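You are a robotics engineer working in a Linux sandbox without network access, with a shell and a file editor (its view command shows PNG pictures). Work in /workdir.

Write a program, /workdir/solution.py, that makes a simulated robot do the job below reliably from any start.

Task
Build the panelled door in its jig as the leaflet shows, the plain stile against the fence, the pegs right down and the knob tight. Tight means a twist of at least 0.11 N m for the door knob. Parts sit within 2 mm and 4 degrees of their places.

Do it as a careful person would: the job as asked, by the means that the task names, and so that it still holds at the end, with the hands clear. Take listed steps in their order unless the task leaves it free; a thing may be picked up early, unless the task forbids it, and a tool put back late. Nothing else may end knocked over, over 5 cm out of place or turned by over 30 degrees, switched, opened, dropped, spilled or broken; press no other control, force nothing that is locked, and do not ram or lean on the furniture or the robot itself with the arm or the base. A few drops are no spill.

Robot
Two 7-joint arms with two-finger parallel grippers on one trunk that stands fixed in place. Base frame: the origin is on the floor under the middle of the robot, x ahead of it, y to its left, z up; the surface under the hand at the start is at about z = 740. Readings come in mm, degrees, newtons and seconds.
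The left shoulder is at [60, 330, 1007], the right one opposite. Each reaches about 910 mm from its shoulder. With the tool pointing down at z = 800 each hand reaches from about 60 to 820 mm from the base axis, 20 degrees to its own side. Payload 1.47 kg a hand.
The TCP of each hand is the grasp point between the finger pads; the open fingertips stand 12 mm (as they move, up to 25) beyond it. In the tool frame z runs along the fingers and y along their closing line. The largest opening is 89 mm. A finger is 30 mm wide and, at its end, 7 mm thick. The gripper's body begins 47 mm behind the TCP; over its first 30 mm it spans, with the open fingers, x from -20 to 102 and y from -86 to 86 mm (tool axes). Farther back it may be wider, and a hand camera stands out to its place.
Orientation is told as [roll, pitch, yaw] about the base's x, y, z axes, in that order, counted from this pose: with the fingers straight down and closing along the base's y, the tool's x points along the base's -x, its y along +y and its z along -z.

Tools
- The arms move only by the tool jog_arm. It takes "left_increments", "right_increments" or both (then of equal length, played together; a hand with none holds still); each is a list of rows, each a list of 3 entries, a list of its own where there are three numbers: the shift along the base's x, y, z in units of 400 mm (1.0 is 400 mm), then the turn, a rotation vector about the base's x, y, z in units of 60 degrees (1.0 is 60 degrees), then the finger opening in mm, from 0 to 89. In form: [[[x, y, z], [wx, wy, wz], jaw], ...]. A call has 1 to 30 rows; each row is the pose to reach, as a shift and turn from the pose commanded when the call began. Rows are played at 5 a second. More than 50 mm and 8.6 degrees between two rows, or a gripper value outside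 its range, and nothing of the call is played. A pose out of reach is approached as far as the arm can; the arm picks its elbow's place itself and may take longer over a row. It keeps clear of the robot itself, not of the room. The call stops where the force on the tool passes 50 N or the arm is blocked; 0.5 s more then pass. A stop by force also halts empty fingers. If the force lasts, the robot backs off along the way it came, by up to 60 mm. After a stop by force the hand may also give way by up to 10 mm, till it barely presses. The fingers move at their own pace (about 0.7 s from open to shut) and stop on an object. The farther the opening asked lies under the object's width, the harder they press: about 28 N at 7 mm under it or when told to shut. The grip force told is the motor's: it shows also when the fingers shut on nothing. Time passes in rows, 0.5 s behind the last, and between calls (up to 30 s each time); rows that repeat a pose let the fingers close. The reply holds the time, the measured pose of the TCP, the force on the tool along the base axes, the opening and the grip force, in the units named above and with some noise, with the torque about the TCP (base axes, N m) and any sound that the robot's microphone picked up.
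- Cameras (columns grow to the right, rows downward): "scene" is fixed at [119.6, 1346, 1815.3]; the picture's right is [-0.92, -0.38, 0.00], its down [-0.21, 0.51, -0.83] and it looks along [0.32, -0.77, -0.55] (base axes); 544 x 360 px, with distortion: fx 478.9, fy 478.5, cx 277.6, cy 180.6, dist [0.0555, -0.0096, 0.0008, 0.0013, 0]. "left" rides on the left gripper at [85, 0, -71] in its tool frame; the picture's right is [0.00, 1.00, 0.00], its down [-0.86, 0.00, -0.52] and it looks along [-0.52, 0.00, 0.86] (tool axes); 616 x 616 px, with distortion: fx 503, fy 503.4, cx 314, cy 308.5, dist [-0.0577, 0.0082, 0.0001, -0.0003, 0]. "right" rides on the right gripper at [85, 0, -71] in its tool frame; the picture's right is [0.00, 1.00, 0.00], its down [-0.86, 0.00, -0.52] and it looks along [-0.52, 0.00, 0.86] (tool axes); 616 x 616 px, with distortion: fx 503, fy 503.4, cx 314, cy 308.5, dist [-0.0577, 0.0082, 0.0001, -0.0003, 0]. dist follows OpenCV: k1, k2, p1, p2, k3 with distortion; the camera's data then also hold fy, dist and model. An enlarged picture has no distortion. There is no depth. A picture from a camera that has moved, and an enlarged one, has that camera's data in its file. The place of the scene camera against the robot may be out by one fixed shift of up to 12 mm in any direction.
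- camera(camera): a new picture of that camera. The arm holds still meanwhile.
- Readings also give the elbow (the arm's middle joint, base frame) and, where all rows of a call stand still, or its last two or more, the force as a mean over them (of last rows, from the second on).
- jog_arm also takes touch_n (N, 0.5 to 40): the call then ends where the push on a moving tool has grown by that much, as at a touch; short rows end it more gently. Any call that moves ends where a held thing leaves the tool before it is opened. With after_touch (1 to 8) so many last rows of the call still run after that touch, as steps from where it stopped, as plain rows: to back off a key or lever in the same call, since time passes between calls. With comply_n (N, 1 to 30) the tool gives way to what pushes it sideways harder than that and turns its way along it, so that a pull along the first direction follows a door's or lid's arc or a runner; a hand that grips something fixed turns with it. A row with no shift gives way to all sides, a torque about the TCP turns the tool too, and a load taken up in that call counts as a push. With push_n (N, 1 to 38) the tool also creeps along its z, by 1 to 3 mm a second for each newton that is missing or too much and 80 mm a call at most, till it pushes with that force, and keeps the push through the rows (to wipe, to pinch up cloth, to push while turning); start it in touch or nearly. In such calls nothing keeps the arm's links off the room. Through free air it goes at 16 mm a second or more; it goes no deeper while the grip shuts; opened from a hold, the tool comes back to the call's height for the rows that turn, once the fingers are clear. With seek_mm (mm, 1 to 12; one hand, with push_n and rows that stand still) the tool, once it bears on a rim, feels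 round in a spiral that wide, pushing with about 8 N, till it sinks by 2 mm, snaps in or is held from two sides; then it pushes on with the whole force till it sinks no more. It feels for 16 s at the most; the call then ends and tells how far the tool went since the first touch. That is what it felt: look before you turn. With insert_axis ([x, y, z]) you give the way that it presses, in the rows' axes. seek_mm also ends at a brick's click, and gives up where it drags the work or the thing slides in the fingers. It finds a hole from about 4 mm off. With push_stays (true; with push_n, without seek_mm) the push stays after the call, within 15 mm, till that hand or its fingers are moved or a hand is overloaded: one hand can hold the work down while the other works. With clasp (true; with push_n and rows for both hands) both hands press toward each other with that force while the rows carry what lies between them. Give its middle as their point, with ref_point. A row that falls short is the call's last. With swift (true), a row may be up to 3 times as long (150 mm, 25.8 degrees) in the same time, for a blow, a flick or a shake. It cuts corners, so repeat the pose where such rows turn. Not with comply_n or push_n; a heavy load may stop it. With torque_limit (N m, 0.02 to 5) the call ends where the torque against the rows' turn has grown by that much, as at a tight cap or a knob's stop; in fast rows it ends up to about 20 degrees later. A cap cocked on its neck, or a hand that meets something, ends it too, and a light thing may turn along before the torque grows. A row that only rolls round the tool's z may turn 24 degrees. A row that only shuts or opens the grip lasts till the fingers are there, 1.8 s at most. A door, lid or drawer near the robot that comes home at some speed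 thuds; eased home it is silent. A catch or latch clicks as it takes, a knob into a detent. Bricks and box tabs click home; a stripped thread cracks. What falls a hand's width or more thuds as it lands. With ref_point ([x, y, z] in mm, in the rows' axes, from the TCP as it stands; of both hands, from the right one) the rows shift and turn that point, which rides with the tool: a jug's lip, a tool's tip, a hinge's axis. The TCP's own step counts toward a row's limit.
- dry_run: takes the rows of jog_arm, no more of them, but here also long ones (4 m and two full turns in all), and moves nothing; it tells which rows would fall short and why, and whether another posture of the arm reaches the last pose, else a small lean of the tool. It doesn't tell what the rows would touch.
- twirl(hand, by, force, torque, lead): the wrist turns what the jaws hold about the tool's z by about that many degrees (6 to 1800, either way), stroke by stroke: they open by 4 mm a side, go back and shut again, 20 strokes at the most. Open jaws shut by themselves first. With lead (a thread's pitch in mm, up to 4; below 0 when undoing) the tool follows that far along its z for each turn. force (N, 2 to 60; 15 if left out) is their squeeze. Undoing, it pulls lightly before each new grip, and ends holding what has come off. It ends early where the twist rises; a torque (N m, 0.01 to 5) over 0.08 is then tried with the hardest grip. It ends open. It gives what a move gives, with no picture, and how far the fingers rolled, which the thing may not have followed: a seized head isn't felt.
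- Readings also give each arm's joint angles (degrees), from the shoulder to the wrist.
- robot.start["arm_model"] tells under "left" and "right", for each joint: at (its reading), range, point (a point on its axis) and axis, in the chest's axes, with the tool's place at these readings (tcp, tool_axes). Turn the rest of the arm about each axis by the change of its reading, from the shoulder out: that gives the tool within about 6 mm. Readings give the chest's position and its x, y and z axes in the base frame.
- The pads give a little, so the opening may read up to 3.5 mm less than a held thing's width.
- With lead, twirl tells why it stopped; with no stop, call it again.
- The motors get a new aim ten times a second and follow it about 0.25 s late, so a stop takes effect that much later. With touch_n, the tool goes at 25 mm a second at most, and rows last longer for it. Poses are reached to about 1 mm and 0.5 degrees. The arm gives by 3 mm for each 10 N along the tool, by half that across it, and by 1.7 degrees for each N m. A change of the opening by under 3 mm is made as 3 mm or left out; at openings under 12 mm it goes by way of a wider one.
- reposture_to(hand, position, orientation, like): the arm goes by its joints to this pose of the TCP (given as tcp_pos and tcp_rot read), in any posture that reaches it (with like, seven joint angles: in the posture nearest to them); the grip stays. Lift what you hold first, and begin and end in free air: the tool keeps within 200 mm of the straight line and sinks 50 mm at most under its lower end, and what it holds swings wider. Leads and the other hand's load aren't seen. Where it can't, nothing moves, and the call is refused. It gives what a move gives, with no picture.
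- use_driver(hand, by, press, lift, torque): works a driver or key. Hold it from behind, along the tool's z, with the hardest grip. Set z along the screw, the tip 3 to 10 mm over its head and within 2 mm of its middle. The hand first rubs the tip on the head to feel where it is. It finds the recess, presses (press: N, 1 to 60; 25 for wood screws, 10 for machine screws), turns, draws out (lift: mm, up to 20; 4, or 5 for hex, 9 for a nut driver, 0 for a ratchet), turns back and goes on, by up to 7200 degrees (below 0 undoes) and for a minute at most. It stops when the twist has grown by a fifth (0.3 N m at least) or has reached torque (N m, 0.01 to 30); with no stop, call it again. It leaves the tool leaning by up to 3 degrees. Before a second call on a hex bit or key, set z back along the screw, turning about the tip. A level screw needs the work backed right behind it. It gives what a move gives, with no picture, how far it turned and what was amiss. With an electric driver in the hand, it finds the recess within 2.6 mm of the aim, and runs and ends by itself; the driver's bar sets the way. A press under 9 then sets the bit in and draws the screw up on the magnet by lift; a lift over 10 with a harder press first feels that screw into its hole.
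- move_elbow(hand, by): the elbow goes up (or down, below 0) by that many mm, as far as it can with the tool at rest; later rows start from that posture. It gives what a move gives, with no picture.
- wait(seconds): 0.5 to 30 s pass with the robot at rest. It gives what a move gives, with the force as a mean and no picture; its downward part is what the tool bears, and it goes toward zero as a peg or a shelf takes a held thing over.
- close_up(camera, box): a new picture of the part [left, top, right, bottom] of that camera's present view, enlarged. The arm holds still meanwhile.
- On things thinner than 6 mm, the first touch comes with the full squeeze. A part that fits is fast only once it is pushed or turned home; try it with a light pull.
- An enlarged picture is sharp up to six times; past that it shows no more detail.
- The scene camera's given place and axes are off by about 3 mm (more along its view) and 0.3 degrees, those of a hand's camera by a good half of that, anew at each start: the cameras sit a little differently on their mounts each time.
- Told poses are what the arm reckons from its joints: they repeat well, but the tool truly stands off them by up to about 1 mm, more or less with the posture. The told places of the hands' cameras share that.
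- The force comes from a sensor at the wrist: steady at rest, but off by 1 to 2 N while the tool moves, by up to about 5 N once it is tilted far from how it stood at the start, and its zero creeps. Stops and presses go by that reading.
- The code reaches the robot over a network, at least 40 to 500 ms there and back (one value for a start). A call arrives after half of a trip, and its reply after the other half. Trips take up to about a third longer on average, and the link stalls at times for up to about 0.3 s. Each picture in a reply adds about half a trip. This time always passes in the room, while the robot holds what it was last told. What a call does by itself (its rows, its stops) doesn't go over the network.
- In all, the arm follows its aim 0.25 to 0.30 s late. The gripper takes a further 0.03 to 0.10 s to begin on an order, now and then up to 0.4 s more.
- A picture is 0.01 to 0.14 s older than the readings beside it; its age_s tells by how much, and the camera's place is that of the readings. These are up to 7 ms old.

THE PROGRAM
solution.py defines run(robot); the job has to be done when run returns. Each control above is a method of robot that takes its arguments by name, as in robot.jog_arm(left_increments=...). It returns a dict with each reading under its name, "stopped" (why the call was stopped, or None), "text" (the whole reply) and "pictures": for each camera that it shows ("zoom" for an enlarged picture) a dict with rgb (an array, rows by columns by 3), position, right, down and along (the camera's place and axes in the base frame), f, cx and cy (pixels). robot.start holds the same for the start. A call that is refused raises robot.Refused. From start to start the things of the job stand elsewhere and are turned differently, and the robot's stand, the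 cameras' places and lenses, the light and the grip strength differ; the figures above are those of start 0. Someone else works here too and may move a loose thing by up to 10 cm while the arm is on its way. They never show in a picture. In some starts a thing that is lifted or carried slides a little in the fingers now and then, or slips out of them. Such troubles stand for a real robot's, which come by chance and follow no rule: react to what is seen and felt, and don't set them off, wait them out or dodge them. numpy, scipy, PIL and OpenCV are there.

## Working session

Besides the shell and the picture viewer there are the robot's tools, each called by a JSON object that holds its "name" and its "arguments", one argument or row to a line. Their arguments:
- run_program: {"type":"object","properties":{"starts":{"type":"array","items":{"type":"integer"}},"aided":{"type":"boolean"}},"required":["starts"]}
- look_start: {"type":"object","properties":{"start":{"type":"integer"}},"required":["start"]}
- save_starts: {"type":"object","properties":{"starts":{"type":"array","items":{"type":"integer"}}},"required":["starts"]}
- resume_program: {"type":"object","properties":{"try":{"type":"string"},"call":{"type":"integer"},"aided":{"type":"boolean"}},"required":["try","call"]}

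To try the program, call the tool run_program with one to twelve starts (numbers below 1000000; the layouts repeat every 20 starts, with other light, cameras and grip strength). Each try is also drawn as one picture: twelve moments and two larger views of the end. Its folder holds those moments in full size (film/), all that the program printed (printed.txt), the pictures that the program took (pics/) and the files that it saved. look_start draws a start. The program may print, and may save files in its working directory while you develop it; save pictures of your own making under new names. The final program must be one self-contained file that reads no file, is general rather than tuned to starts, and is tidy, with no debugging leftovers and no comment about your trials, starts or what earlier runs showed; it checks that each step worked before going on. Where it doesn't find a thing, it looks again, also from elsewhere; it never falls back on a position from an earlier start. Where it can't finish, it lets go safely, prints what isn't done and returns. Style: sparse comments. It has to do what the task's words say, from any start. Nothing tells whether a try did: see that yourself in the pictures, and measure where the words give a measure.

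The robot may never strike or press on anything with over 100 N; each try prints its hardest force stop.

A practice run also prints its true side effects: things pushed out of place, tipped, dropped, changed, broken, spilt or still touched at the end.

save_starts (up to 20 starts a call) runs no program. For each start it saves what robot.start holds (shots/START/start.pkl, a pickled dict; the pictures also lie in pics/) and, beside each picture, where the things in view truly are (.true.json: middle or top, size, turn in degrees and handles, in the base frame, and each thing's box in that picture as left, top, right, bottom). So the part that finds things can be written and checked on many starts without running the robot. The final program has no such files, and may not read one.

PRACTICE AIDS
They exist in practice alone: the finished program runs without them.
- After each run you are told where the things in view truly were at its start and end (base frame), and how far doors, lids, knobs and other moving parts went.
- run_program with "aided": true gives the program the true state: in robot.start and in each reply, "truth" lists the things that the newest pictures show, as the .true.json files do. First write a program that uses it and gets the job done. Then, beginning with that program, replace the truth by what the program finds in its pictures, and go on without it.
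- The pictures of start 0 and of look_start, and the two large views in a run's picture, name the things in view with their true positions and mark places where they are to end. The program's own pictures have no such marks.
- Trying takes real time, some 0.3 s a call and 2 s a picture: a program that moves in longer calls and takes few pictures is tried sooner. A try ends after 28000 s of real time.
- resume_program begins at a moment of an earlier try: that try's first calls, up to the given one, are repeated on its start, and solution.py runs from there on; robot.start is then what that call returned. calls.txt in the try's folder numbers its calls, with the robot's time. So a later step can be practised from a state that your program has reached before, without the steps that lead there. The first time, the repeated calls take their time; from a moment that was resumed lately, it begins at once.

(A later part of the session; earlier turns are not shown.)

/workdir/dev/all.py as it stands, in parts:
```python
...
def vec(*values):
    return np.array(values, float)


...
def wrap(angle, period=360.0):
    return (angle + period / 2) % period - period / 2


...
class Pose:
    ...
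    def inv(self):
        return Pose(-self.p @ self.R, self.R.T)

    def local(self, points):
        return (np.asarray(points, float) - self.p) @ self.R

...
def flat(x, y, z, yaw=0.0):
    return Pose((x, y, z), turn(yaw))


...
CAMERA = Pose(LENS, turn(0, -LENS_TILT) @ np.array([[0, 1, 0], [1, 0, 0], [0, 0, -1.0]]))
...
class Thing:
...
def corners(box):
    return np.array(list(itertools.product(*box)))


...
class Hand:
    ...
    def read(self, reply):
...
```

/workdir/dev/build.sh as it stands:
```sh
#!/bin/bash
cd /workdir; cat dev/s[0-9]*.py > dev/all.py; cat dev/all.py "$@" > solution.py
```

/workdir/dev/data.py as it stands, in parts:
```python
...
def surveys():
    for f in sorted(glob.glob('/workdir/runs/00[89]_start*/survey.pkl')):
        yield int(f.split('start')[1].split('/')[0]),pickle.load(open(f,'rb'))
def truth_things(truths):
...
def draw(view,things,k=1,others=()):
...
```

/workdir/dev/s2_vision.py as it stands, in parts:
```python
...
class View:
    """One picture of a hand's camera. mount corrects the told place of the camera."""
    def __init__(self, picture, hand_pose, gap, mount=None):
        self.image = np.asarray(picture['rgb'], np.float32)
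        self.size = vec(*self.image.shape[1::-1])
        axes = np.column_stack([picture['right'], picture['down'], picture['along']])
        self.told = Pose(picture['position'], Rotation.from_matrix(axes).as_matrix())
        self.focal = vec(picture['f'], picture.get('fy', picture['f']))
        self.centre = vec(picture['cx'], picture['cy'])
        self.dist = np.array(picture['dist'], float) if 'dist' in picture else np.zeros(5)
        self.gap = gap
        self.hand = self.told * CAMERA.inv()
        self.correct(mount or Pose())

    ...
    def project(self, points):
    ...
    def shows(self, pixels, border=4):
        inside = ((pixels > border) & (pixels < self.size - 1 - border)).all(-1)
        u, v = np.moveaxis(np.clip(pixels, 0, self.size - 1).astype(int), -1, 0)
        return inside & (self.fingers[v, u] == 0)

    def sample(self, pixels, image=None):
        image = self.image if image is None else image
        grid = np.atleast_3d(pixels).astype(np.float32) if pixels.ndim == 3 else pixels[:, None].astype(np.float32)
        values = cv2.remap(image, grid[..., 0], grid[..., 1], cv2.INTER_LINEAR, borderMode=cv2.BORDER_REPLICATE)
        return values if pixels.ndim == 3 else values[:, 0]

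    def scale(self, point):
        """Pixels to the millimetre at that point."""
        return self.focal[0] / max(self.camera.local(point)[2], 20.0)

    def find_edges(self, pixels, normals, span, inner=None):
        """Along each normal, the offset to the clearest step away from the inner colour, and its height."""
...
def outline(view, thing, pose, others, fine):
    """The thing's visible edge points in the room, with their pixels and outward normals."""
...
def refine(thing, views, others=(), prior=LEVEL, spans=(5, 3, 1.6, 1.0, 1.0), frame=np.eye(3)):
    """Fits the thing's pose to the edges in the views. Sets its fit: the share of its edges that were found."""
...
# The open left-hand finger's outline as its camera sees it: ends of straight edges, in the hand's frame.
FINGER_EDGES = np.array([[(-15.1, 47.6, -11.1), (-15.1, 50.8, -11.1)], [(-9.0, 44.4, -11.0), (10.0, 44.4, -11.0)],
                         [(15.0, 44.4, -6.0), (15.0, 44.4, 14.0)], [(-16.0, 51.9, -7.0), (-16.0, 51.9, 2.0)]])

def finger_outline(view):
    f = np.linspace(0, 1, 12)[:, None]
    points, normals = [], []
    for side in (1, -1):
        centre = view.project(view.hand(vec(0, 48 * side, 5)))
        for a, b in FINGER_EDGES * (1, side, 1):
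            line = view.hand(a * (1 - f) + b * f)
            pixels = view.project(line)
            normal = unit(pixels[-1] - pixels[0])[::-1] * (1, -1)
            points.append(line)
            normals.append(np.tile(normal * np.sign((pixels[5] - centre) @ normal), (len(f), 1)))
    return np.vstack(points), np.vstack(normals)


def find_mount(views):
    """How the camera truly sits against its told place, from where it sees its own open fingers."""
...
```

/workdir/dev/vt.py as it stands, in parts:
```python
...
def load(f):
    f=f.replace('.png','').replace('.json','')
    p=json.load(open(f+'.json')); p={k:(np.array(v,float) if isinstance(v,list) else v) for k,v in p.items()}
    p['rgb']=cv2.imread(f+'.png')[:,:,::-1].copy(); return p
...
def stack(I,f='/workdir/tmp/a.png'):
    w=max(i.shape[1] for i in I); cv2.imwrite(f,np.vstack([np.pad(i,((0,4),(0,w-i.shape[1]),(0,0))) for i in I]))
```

```bash
cd /workdir; python3 - <<'E'
s=open('/workdir/dev/s2_vision.py').read()
a=s.index('FINGER_EDGES = '); b=s.index('def finger_outline')
s=s[:a]+'''FINGER_EDGES = np.array([[(-14.76, 47.6, -10.81), (-14.76, 50.8, -10.81)], [(-9, 44.63, -10.88), (10, 44.63, -10.88)],
                         [(14.9, 44.63, -6), (14.9, 44.63, 14)], [(-15.76, 51.58, -7), (-15.76, 51.58, 2)]])


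'''+s[b:]
open('/workdir/dev/s2_vision.py','w').write(s)
E
dev/build.sh; cat > tmp/t.py <<'E'
from data import *
import collections,time
E=collections.defaultdict(list); t0=time.time()
for s,sv in surveys():
    T=truth_things([x['truth'] for x in sv]); line=''
    for h in ('left','right'):
        X=[x for x in sv if x['side']==h]
        V=[View(x['pic'],None,x['gap']) for x in X]; m,_=find_mount(V); line+=f' {h} {m.p}'
        for x,v in zip(X,V):
            zs=[]
            for mode in ('told','tcp','raw'):
                if mode=='tcp': v.camera=Pose(x['p'],x['R'])*CAMERA*m; v.eye=v.camera.p
                if mode=='raw': v.camera=v.told; v.eye=v.camera.p
                for t in T:
                    px=v.project(t.pose(corners(np.c_[t.shape.low,t.shape.high])))
                    if not v.shows(px).all(): continue
                    flatp=not isinstance(t.shape,Turned)
                    f=refine(Thing(t.kind,t.pose),[v],[o for o in T if o is not t],prior=vec(30,30,5 if flatp else .01,.005,.005,20))
                    e=np.r_[f.pose.p-t.pose.p,wrap(f.pose.yaw-t.pose.yaw),f.fit]
                    if mode=='told': E[t.kind].append(e)
                    if flatp:
                        E[mode+x['tag']].append(e)
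                        if mode=='told' and t.kind!='panel': zs.append(e[2])
            line+=' %.1f'%np.median(zs) if zs else ' -'
    print(s,line)
for k in sorted(E):
    a=np.array(E[k]); print('%12s'%k,len(a),'mean',a.mean(0),'sd',a.std(0),'max',np.abs(a).max(0)[:4],'minfit %.2f'%a[:,4].min())
print(time.time()-t0)
E
dev/py tmp/t.py
```

```text
0  left [-1.01  0.21  0.68] -0.4 -0.7 - 0.0 right [-0.33  1.98 -2.3 ] -0.5 -0.0 - -
21  left [ 0.01 -0.12  3.75] - -1.2 - - right [0.37 0.03 2.3 ] -0.2 0.5 0.4 -
22  left [ 1.38 -0.88 -1.82] -2.3 -1.0 - - right [ 1.9   1.21 -3.  ] -0.6 0.8 - -
23  left [-2.17 -0.36 -0.89] -1.6 -2.4 -0.3 - right [-1.4  -0.64  3.34] -1.6 -1.4 - -
26  left [-0.92 -1.73  2.31] - -0.4 0.1 - right [0.72 1.27 0.79] 0.8 -1.1 -1.3 -
27  left [-0.27  1.03  3.61] 0.1 0.9 -0.1 - right [-0.55 -1.59  0.25] -0.8 -0.1 0.2 -
30  left [-0.4  -0.58 -0.5 ] 1.1 1.3 - 2.4 right [ 1.17 -1.53  0.15] 0.9 0.3 - 0.6
31  left [ 0.52  0.11 -3.11] -1.9 -1.0 - - right [ 0.35 -2.16 -3.74] 1.8 -0.6 -1.1 -
32  left [-0.11 -0.31 -2.12] -0.6 -0.6 0.9 - right [ 0.59 -0.3  -2.79] 1.3 0.2 - -
34  left [-0.73 -0.65  0.25] -0.6 -0.6 -1.2 - right [-1.33 -0.53  0.83] -0.2 -0.2 - 0.5
36  left [0.15 0.61 1.64] - -1.8 -0.9 - right [-0.06 -1.69 -2.85] 0.6 -1.1 -0.7 -
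37  left [-0.63  0.15  0.55] -0.9 -1.5 0.2 -1.3 right [-1.39  0.43  2.52] -0.2 -0.4 0.0 -
39  left [ 1.03 -0.12  2.78] -1.3 -0.6 - - right [ 0.5   1.71 -0.57] -0.1 -0.7 - -
        knob 26 mean [-0.06 -0.2  -0.    0.87  0.76] sd [1.41 1.12 0.   2.34 0.17] max [2.79 2.94 0.   7.52] minfit 0.38
  knob stile 17 mean [ 0.37  0.14  0.16 -0.03  0.99] sd [0.79 1.05 0.59 0.29 0.01] max [2.07 2.02 1.42 0.49] minfit 0.96
      muntin 17 mean [0.45 0.44 0.7  0.07 0.96] sd [0.79 0.9  1.05 0.39 0.03] max [1.86 2.03 3.74 0.72] minfit 0.90
       panel 44 mean [ 0.61 -0.09 -0.06 -0.04  1.  ] sd [1.05 0.98 0.79 0.32 0.  ] max [3.05 2.4  3.   0.63] minfit 1.00
         peg 115 mean [ 0.83 -0.25 -0.    0.38  0.76] sd [1.25 1.22 0.   1.85 0.16] max [5.7  7.57 0.   6.69] minfit 0.00
 plain stile 20 mean [ 0.73 -0.2   0.12  0.09  0.99] sd [1.26 1.08 1.23 0.27 0.02] max [2.76 2.14 3.36 0.47] minfit 0.91
        rail 47 mean [ 0.6  -0.21 -1.05  0.01  0.97] sd [0.99 1.05 0.92 0.29 0.04] max [2.65 2.8  2.55 0.6 ] minfit 0.82
    rawinner 63 mean [ 0.38  0.07 -0.29  0.03  0.98] sd [1.57 1.66 2.37 0.32 0.03] max [4.66 3.66 5.67 0.66] minfit 0.83
      rawjig 6 mean [ 0.47 -1.01  0.97  0.01  0.96] sd [1.22 1.14 1.08 0.23 0.05] max [2.34 2.57 2.92 0.33] minfit 0.87
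      rawmid 24 mean [ 0.09 -0.61  0.51  0.12  0.99] sd [1.31 1.55 2.34 0.29 0.02] max [2.49 2.94 4.61 0.64] minfit 0.92
    rawouter 55 mean [ 0.45 -0.24 -0.19 -0.05  0.98] sd [1.51 1.66 2.22 0.32 0.03] max [3.69 4.94 5.08 0.75] minfit 0.86
    tcpinner 61 mean [-0.28  0.24 -0.37  0.04  0.98] sd [1.   0.96 1.13 0.31 0.03] max [3.55 2.5  3.66 0.69] minfit 0.82
      tcpjig 6 mean [-0.06 -0.35  0.7  -0.03  0.96] sd [1.02 1.09 1.42 0.23 0.05] max [1.69 1.73 3.43 0.37] minfit 0.87
      tcpmid 22 mean [ 0.03 -0.05 -0.25  0.13  0.99] sd [0.73 0.54 0.75 0.27 0.02] max [1.37 0.97 1.41 0.6 ] minfit 0.92
    tcpouter 55 mean [-0.07  0.19 -0.32 -0.05  0.98] sd [1.   0.89 1.06 0.32 0.03] max [3.22 2.38 3.01 0.72] minfit 0.85
   toldinner 62 mean [ 0.55  0.03 -0.36  0.02  0.98] sd [1.03 1.03 1.14 0.32 0.03] max [2.76 2.06 3.74 0.63] minfit 0.82
     toldjig 6 mean [ 1.01 -0.57  0.76 -0.01  0.96] sd [1.34 1.24 1.41 0.2  0.05] max [2.63 2.14 3.36 0.27] minfit 0.87
     toldmid 22 mean [ 0.23 -0.15 -0.27  0.13  0.99] sd [0.8  0.79 0.67 0.28 0.02] max [1.36 1.59 1.76 0.6 ] minfit 0.92
   toldouter 55 mean [ 0.69 -0.07 -0.21 -0.05  0.98] sd [0.98 1.09 1.09 0.31 0.03] max [3.05 2.8  3.   0.72] minfit 0.87
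28.087903022766113
```

```bash
cd /workdir; python3 - <<'E'
s=open('/workdir/dev/s2_vision.py').read()
s=s.replace('''        axes = np.column_stack([picture['right'], picture['down'], picture['along']])
        self.told = Pose(picture['position'], Rotation.from_matrix(axes).as_matrix())
''','').replace('''        self.gap = gap
        self.hand = self.told * CAMERA.inv()
''','''        self.hand, self.gap = hand_pose, gap
        self.told = hand_pose * CAMERA
''')
open('/workdir/dev/s2_vision.py','w').write(s)
E
cat >> dev/data.py <<'E'
def mkview(x,m=None): return View(x['pic'],Pose(x['p'],x['R']),x['gap'],m)
def picview(p,gap=88.8,m=None):
    ax=np.column_stack([p['right'],p['down'],p['along']]); c=Pose(p['position'],Rotation.from_matrix(ax).as_matrix())
    return View(p,c*CAMERA.inv(),gap,m)
def calviews(sv):
    out={}
    for h in ('left','right'):
        X=[x for x in sv if x['side']==h]; V=[mkview(x) for x in X]; find_mount(V)
        for x,v in zip(X,V): out[h,x['tag']]=v
    return out
E
dev/build.sh; cat > tmp/t.py <<'E'
from data import *
from vt import load,stack
import collections
d='runs/005_start8/pics/'
def mount(side): return find_mount([picview(load(f)) for f in sorted(glob.glob(d+'*%s.png'%side))[1:5]])[0]
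mR,mL=mount('right'),mount('left')
Z=sorted(glob.glob(d+'*zoom.png'))
def rep(t,views,free=5):
    refine(t,views,prior=vec(30,30,free,.005,.005,20)); print(t,t.fit)
    G=collections.defaultdict(list)
    for v in views:
        P,px,n=outline(v,t,t.pose,[],True); sc=v.scale(t.middle)
        o,c=v.find_edges(px,n,1.5*sc,np.median(v.sample(px-2*sc*n),0)); L=t.pose.local(P)
        for l,oo,cc in zip(L,o/sc,c):
            i=np.argmin(np.linalg.norm(t.shape.points-l,axis=1)); nn=t.shape.normals[i]
            key='hole%d'%np.sign(l[0]) if t.shape.drops[i]==0 else ('x=%.1f'%l[0] if abs(nn[0])>.5 else 'y=%.1f'%l[1])+' z%.0f'%l[2]
            if cc>0.03: G[key].append(oo)
    print('   ','; '.join('%s: %.2f'%(k,np.median(a)) for k,a in sorted(G.items())))
V=lambda i,m: picview(load(Z[i]),m=m)
rep(Thing('knob stile',flat(393,-207,740,178)),[V(0,mR)])
rep(Thing('plain stile',flat(528,200,740,172)),[V(12,mL)])
rep(Thing('rail',flat(503,-280,740,176)),[V(3,mR)],.01)
rep(Thing('panel',flat(499,-355,740,0)),[V(4,mR)],.01)
rep(Thing('muntin',flat(368,-501,740,156)),[V(6,mR)],.01)
rep(Thing('rack',flat(330,350,740,90)),[V(11,mL)],5)
rep(Thing('jig',flat(552,0,752,0)),[V(8,mR)],5)
for s,sv in surveys():
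    if s in (0,30,37,21,34):
        C=calviews(sv); J={0:(752,0),30:(752,-50),37:(752,0),21:(602,-100),34:(602,100)}[s]
        for k in ('left','right'): rep(Thing('jig',flat(*J,752,0)),[C[k,'jig']],5)
d4='runs/004_start8/pics/'; I=[]
for f,t,m in (('032_zoom',Thing('knob',flat(365,-365,740)),mR),('055_zoom',Thing('peg',flat(313,454,740)),mL),('024_zoom',Thing('knob',flat(365,-365,740)),mR)):
    v=picview(load(d4+f),m=m); refine(t,[v]); print(t,t.fit); I.append(draw(v,[t],0.6))
v=picview(load(d4+'006_right'),m=mR); t=refine(Thing('knob',flat(365,-365,740)),[v]); im=draw(v,[t],6); u,w=(v.project(t.middle)*6).astype(int); I.append(im[w-185:w+185,u-185:u+185])
stack([np.hstack(I)])
E
dev/py tmp/t.py
```

```text
knob stile (393.1, -206.6, 740.0 | yaw 177.6, tilt 0.0) 0.991304347826087
    hole-1: 0.01; hole1: 0.10; x=-130.0 z18: -0.04; x=130.0 z18: -0.09; y=-18.0 z18: 0.01; y=18.0 z18: 0.02
plain stile (527.9, 200.5, 740.0 | yaw 171.5, tilt 0.0) 1.0
    hole-1: 0.10; hole1: 0.15; x=-130.0 z18: -0.05; x=130.0 z18: -0.08; y=-18.0 z18: 0.06; y=18.0 z18: 0.05
rail (502.1, -279.9, 740.0 | yaw 175.6, tilt 0.0) 0.9639175257731959
    hole-1: -0.05; hole1: -0.04; x=-62.0 z18: -0.25; x=-68.0 z12: -0.03; x=-89.0 z12: -0.50; x=62.0 z18: -0.41; x=68.0 z12: -0.10; x=89.0 z12: -0.54; y=-13.0 z12: -0.09; y=-20.0 z18: -0.04; y=11.0 z12: -0.07; y=20.0 z12: -0.10; y=20.0 z18: -0.02
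panel (498.4, -355.3, 740.0 | yaw -0.4, tilt 0.0) 1.0
    x=-96.0 z11: -0.15; x=96.0 z11: -0.13; y=-29.0 z11: -0.04; y=29.0 z11: -0.04
muntin (367.8, -500.8, 740.0 | yaw 155.9, tilt 0.0) 0.9683544303797469
    x=-89.5 z18: 0.01; x=-96.0 z12: -0.57; x=89.5 z18: 0.10; x=96.0 z12: -0.50; y=-16.0 z18: -0.06; y=-9.0 z12: -0.22; y=16.0 z18: -0.06; y=9.0 z12: -0.12
rack (329.9, 350.7, 737.6 | yaw 89.9, tilt 0.0) 1.0
    x=-82.0 z18: 0.00; x=82.0 z18: 0.00; y=-20.0 z18: -0.00
jig (552.8, -0.6, 752.0 | yaw -0.1, tilt 0.0) 0.9849624060150376
    x=22.0 z9: 0.00; y=-155.0 z9: 0.00; y=131.0 z9: -0.04; y=135.0 z9: 0.90; y=155.0 z9: -0.00
jig (753.8, -0.4, 752.2 | yaw 0.2, tilt 0.0) 0.9767441860465116
    x=-0.0 z9: -0.23; x=-36.0 z9: 0.10; x=0.0 z9: -0.24; x=22.0 z9: -0.10; y=-131.0 z9: -0.05; y=-135.0 z9: 0.89; y=-155.0 z9: 0.02; y=155.0 z9: 0.01
jig (752.3, -0.8, 751.7 | yaw -0.0, tilt 0.0) 0.9767441860465116
    x=-0.0 z9: -0.11; x=-36.0 z9: 0.23; x=0.0 z9: -0.11; x=22.0 z9: -0.06; y=-155.0 z9: 0.02; y=131.0 z9: -0.01; y=135.0 z9: 0.84; y=155.0 z9: 0.01
jig (603.1, -99.7, 753.3 | yaw -0.1, tilt 0.0) 1.0
    x=-36.0 z9: 0.03; x=22.0 z9: -0.00; y=155.0 z9: -0.01
jig (601.8, -99.9, 751.3 | yaw 0.1, tilt 0.0) 0.9856115107913669
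    x=-36.0 z9: 0.29; x=22.0 z9: 0.01; y=-131.0 z9: 0.01; y=-135.0 z9: 0.86; y=155.0 z9: 0.00
jig (753.7, -50.3, 752.5 | yaw 0.1, tilt 0.0) 0.9581589958158996
    x=-0.0 z9: 0.07; x=-36.0 z9: 0.45; x=0.0 z9: 0.02; x=22.0 z9: 0.04; y=-131.0 z9: 0.04; y=-135.0 z9: 0.81; y=155.0 z9: -0.01
jig (753.4, -51.3, 752.1 | yaw -0.1, tilt 0.0) 0.9689922480620154
    x=-0.0 z9: -0.10; x=-36.0 z9: 0.13; x=0.0 z9: -0.10; x=22.0 z9: -0.05; y=-131.0 z9: 0.08; y=-135.0 z9: 1.00; y=-155.0 z9: 0.06; y=155.0 z9: 0.01
jig (602.7, 99.6, 751.9 | yaw -0.0, tilt 0.0) 0.9932432432432432
    x=-36.0 z9: 0.08; x=22.0 z9: 0.01; y=-155.0 z9: -0.03; y=131.0 z9: 0.03; y=135.0 z9: 0.55
jig (602.3, 100.0, 752.9 | yaw 0.1, tilt 0.0) 1.0
    x=-36.0 z9: 0.02; x=22.0 z9: -0.01; y=-155.0 z9: -0.00
jig (751.8, 1.4, 750.7 | yaw 0.1, tilt 0.0) 0.9767441860465116
    x=-0.0 z9: -0.30; x=-36.0 z9: 0.14; x=0.0 z9: -0.23; x=22.0 z9: -0.09; y=-131.0 z9: -0.02; y=-135.0 z9: 0.82; y=-155.0 z9: 0.01; y=155.0 z9: 0.02
jig (753.6, 0.4, 752.0 | yaw 0.2, tilt 0.0) 0.9806201550387597
    x=-0.0 z9: -0.42; x=-26.0 z9: 1.29; x=-36.0 z9: 0.09; x=0.0 z9: -0.44; x=22.0 z9: -0.10; y=-155.0 z9: 0.03; y=131.0 z9: -0.09; y=135.0 z9: 0.16; y=155.0 z9: -0.02
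knob (364.1, -365.3, 740.0 | yaw -1.2, tilt 0.0) 0.8260869565217391
peg (313.4, 456.0, 740.0 | yaw 1.1, tilt 0.0) 0.8958333333333334
knob (364.1, -365.4, 740.0 | yaw -3.0, tilt 0.0) 1.0
```

View /workdir/tmp/a.png

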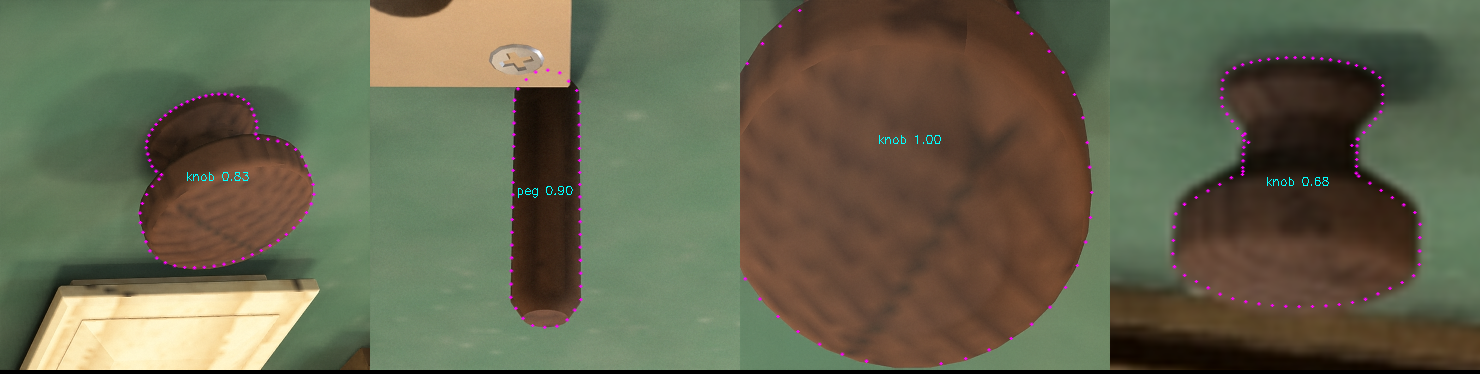

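```bash
cd /workdir; ls -la . dev tmp runs | head -120; wc -l dev/*.py
```

```text
.:
total 60
drwxr-xr-x  8 agent agent  4096 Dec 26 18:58 .
drwxr-xr-x 22 root  root   4096 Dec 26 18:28 ..
drwxr-xr-x  2 agent agent  4096 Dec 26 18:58 dev
drwxr-xr-x  2 agent agent  4096 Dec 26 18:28 pics
drwxr-xr-x 21 agent agent  4096 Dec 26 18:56 runs
drwxr-xr-x 22 agent agent  4096 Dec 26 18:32 shots
-rw-r--r--  1 agent agent 24363 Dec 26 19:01 solution.py
drwxr-xr-x  3 agent agent  4096 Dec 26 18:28 start0
drwxr-xr-x  2 agent agent  4096 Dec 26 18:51 tmp

dev:
total 92
drwxr-xr-x 2 agent agent  4096 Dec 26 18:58 .
drwxr-xr-x 8 agent agent  4096 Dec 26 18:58 ..
-rw-r--r-- 1 agent agent 24363 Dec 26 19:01 all.py
-rw-r--r-- 1 agent agent  2564 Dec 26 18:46 base0.py
-rwxr-xr-x 1 agent agent    92 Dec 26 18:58 build.sh
-rw-r--r-- 1 agent agent  1802 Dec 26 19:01 data.py
-rw-r--r-- 1 agent agent   650 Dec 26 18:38 mont.py
-rwxr-xr-x 1 agent agent   115 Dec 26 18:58 py
-rw-r--r-- 1 agent agent  2644 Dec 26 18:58 s0_head.py
-rw-r--r-- 1 agent agent  4681 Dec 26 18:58 s1_shapes.py
-rw-r--r-- 1 agent agent 11536 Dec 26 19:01 s2_vision.py
-rw-r--r-- 1 agent agent  5502 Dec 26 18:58 s3_arm.py
-rw-r--r-- 1 agent agent  1355 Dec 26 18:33 sheet.py
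-rw-r--r-- 1 agent agent  1538 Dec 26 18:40 vt.py

runs:
total 84
drwxr-xr-x 21 agent agent 4096 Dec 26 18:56 .
drwxr-xr-x  8 agent agent 4096 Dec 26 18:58 ..
drwxr-xr-x  3 agent agent 4096 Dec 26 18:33 002_start1
drwxr-xr-x  4 agent agent 4096 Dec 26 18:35 003_start1
drwxr-xr-x  4 agent agent 4096 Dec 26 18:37 004_start8
drwxr-xr-x  4 agent agent 4096 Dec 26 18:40 005_start8
drwxr-xr-x  4 agent agent 4096 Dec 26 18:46 006_start8
drwxr-xr-x  4 agent agent 4096 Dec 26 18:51 007_start8
drwxr-xr-x  4 agent agent 4096 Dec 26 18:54 008_start0
drwxr-xr-x  4 agent agent 4096 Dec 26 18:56 009_start21
drwxr-xr-x  4 agent agent 4096 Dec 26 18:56 009_start22
drwxr-xr-x  4 agent agent 4096 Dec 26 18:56 009_start23
drwxr-xr-x  4 agent agent 4096 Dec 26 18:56 009_start26
drwxr-xr-x  4 agent agent 4096 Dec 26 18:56 009_start27
drwxr-xr-x  4 agent agent 4096 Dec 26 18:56 009_start30
drwxr-xr-x  4 agent agent 4096 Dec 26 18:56 009_start31
drwxr-xr-x  4 agent agent 4096 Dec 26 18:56 009_start32
drwxr-xr-x  4 agent agent 4096 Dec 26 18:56 009_start34
drwxr-xr-x  4 agent agent 4096 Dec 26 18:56 009_start36
drwxr-xr-x  4 agent agent 4096 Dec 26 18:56 009_start37
drwxr-xr-x  4 agent agent 4096 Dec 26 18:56 009_start39

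tmp:
total 14168
drwxr-xr-x 2 agent agent    4096 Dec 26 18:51 .
drwxr-xr-x 8 agent agent    4096 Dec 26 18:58 ..
-rw-r--r-- 1 agent agent  637613 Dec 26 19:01 a.png
-rw-r--r-- 1 agent agent 3571951 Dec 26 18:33 sheet0.png
-rw-r--r-- 1 agent agent 3450317 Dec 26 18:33 sheet1.png
-rw-r--r-- 1 agent agent 3370825 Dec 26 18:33 sheet2.png
-rw-r--r-- 1 agent agent 3451912 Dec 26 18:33 sheet3.png
-rw-r--r-- 1 agent agent    2100 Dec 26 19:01 t.py
-rw-r--r-- 1 agent agent     262 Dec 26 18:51 t2.py
  541 dev/all.py
   46 dev/base0.py
   37 dev/data.py
   12 dev/mont.py
  102 dev/s0_head.py
  107 dev/s1_shapes.py
  217 dev/s2_vision.py
  115 dev/s3_arm.py
   21 dev/sheet.py
   24 dev/vt.py
 1222 total
```

```bash
cd /workdir; cat dev/s0_head.py dev/s1_shapes.py
```

```text
"""Builds the panelled door in its jig, in the leaflet's order.

Lengths are in mm, angles in degrees. A hand's frame has its origin at the TCP, x away from its
camera, y along the closing line and z up the fingers. A part's frame has its origin in the
middle of its underside, x along it, and its groove (if it has just one) toward -y.
"""
import itertools

import cv2
import numpy as np
from scipy.ndimage import gaussian_filter1d
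from scipy.spatial.transform import Rotation

TABLE = 740.0
UP = np.array([0.0, 0.0, 1.0])


class Trouble(Exception):
    """A step went wrong in a way that a fresh look and another try may mend."""


class GiveUp(Exception):
    """The job cannot be finished."""


def vec(*values):
    return np.array(values, float)


def unit(v):
    return v / (np.linalg.norm(v, axis=-1, keepdims=True) + 1e-9)


def wrap(angle, period=360.0):
    return (angle + period / 2) % period - period / 2


def turn(yaw=0.0, pitch=0.0, roll=0.0):
    return Rotation.from_euler('xyz', [roll, pitch, yaw], degrees=True).as_matrix()


def spin(rotvec):
    return Rotation.from_rotvec(rotvec, degrees=True).as_matrix()


def rotvec(matrix):
    return Rotation.from_matrix(matrix).as_rotvec(degrees=True)


class Pose:
    def __init__(self, p=(0, 0, 0), R=None):
        self.p = np.array(p, float)
        self.R = np.eye(3) if R is None else np.array(R, float)

    def __call__(self, points):
        return np.asarray(points, float) @ self.R.T + self.p

    def __mul__(self, other):
        return Pose(self(other.p), self.R @ other.R)

    def inv(self):
        return Pose(-self.p @ self.R, self.R.T)

    def local(self, points):
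        return (np.asarray(points, float) - self.p) @ self.R

    def shifted(self, d):
        return Pose(self.p + d, self.R)

    def raised(self, dz):
        return self.shifted(dz * UP)

    def at_height(self, z):
        return self.raised(z - self.p[2])

    @property
    def yaw(self):
        return float(np.degrees(np.arctan2(-self.R[0, 1], self.R[1, 1])))

    @property
    def tilt(self):
        return float(np.degrees(np.arccos(np.clip(self.R[2, 2], -1, 1))))

    def __repr__(self):
        return '(%.1f, %.1f, %.1f | yaw %.1f, tilt %.1f)' % (*self.p, self.yaw, self.tilt)


def flat(x, y, z, yaw=0.0):
    return Pose((x, y, z), turn(yaw))


OPEN = 89.0
LENS = vec(-85.0, 0.0, 70.6)
LENS_TILT = 31.2
CAMERA = Pose(LENS, turn(0, -LENS_TILT) @ np.array([[0, 1, 0], [1, 0, 0], [0, 0, -1.0]]))


def tip_depth(gap):
    """How far the fingertips stand beyond the TCP; they swing on 55 mm links."""
    return np.sqrt(55.0 ** 2 - (35.5 - (OPEN - gap) / 2) ** 2) - 29.9


# ---------------------------------------------------------------- shapes

HOLE = 5.3
BOARD = 12.0


class Shape:
    """Boxes (x0, x1, y0, y1, z0, z1), with points along the edges of their top faces."""

    def __init__(self, wood, boxes, holes=(), edged=None, pitch=3.0):
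        self.wood, self.holes = wood, holes
        self.boxes = np.array(boxes, float).reshape(-1, 3, 2)
        rows = []
        for box in self.boxes[:edged]:
            for axis, end in itertools.product((0, 1), (0, 1)):
                low, high = box[1 - axis]
                out = np.eye(3)[axis] * (2 * end - 1)
                for s in np.linspace(low + 2.5, high - 2.5, int((high - low - 5) / pitch) + 2):
                    point = vec(s, s, box[2, 1])
                    point[axis] = box[axis, end]
                    if not (self.contains(point + 0.3 * (out - UP)) or self.contains(point + 0.3 * (UP - out))):
                        rows.append((*point, *out, box[2, 1] - box[2, 0]))
        for x, y, z in holes:
            for a in np.arange(16) * np.pi / 8:
                radial = vec(np.cos(a), np.sin(a), 0)
                rows.append((*(vec(x, y, z) + HOLE * radial), *-radial, 0.0))
        rows = np.array(rows)
        self.points, self.normals, self.drops = rows[:, :3], rows[:, 3:6], rows[:, 6]
        self.low, self.high = self.boxes[:, :, 0].min(0), self.boxes[:, :, 1].max(0)

    def contains(self, point):
        return bool(((self.boxes[:, :, 0] < point) & (point < self.boxes[:, :, 1])).all(1).any())


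class Turned:
    """A body of revolution about z, in convex pieces of (height, radius) rings."""
    wood = 'walnut'

    def __init__(self, pieces, boxes):
        a = np.arange(32) * np.pi / 16
        self.pieces = [np.vstack([np.c_[r * np.cos(a), r * np.sin(a), z + 0 * a] for z, r in piece])
                       for piece in pieces]
        self.boxes = np.array(boxes, float).reshape(-1, 3, 2)
        self.low, self.high = self.boxes[:, :, 0].min(0), self.boxes[:, :, 1].max(0)


STILE = Shape('oak', [(-130, 130, -18, 18, 0, 18)], [(-109, -5, 18), (109, -5, 18)])
SHAPES = {
    'plain stile': STILE,
    'knob stile': STILE,
    'rail': Shape('oak', [(-62, 62, -20, 20, 0, 18), (-89, 89, -13, 11, 6, 12), (-68, 68, 11, 20, 6, 12)],
                  [(-75, -1, 12), (75, -1, 12)]),
    'muntin': Shape('oak', [(-89.5, 89.5, -16, 16, 0, 18), (-96, 96, -9, 9, 6, 12)]),
    'panel': Shape('pine', [(-96, 96, -29, 29, 6.5, 11), (-89.5, 89.5, -22.5, 22.5, 0, 11.5),
                            (-82, 82, -15, 15, 0, 16)], edged=1),
    'rack': Shape('oak', [(-82, 82, -20, 20, 0, 18)]),
    # The jig's origin is on the board, in the middle of the fence's inner face; x points to the fence.
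    'jig': Shape('fence', [(0, 22, -155, 155, 0, 9), (-36, 0, 135, 155, 0, 9), (-36, 0, -155, -135, 0, 9),
                           (-26, 0, 131, 135, 0, 9), (-26, 0, -135, -131, 0, 9),
                           (-248, 22, -155, 155, -BOARD, 0)], edged=5),
    'peg': Turned([[(0, 3), (3, 5), (37, 5), (40, 3)]], [(-5, 5, -5, 5, 0, 40)]),
    'knob': Turned([[(12, 7), (17.5, 15), (23, 15), (25.5, 10.5), (27, 2)], [(0, 10), (3, 10), (7, 7)],
                    [(7, 7), (12, 7)]], [(-14, 14, -14, 14, 14, 27), (-10, 10, -10, 10, 0, 14)]),
}


class Thing:
    def __init__(self, kind, pose, fit=0.0):
        self.kind, self.pose, self.fit = kind, pose, fit
        self.shape = SHAPES[kind]
        self.built = False

    @property
    def middle(self):
        return self.pose((self.shape.low + self.shape.high) / 2)

    def __repr__(self):
        return '%s %r' % (self.kind, self.pose)


def corners(box):
    return np.array(list(itertools.product(*box)))


def finger_boxes(gap):
    """Each finger's plate, rib and links, in the hand's frame."""
    tip, inner = -tip_depth(gap), gap / 2
    boxes = []
    for side in (1, -1):
        for half, thick, z0, z1 in ((16, 7.5, 0, 40), (8, 13.5, 8, 40), (14, 19, 38, 48), (8, 33, 48, 58)):
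            boxes.append([(-half, half), sorted((side * inner, side * (inner + thick))), (tip + z0, tip + z1)])
    return np.array(boxes, float)


def hidden(eye, points, things):
    """Which points have one of the things between themselves and the eye."""
    covered = np.zeros(len(points), bool)
    for thing in things:
        start, end = thing.pose.local(eye), thing.pose.local(points)
        ray = end - start
        ray[np.abs(ray) < 1e-6] = 1e-6
        for box in thing.shape.boxes:
            a, b = (box[:, 0] + 0.2 - start) / ray, (box[:, 1] - 0.2 - start) / ray
            covered |= np.maximum(np.minimum(a, b).max(1), 0) < np.minimum(np.maximum(a, b).min(1), 1)
    return covered
```

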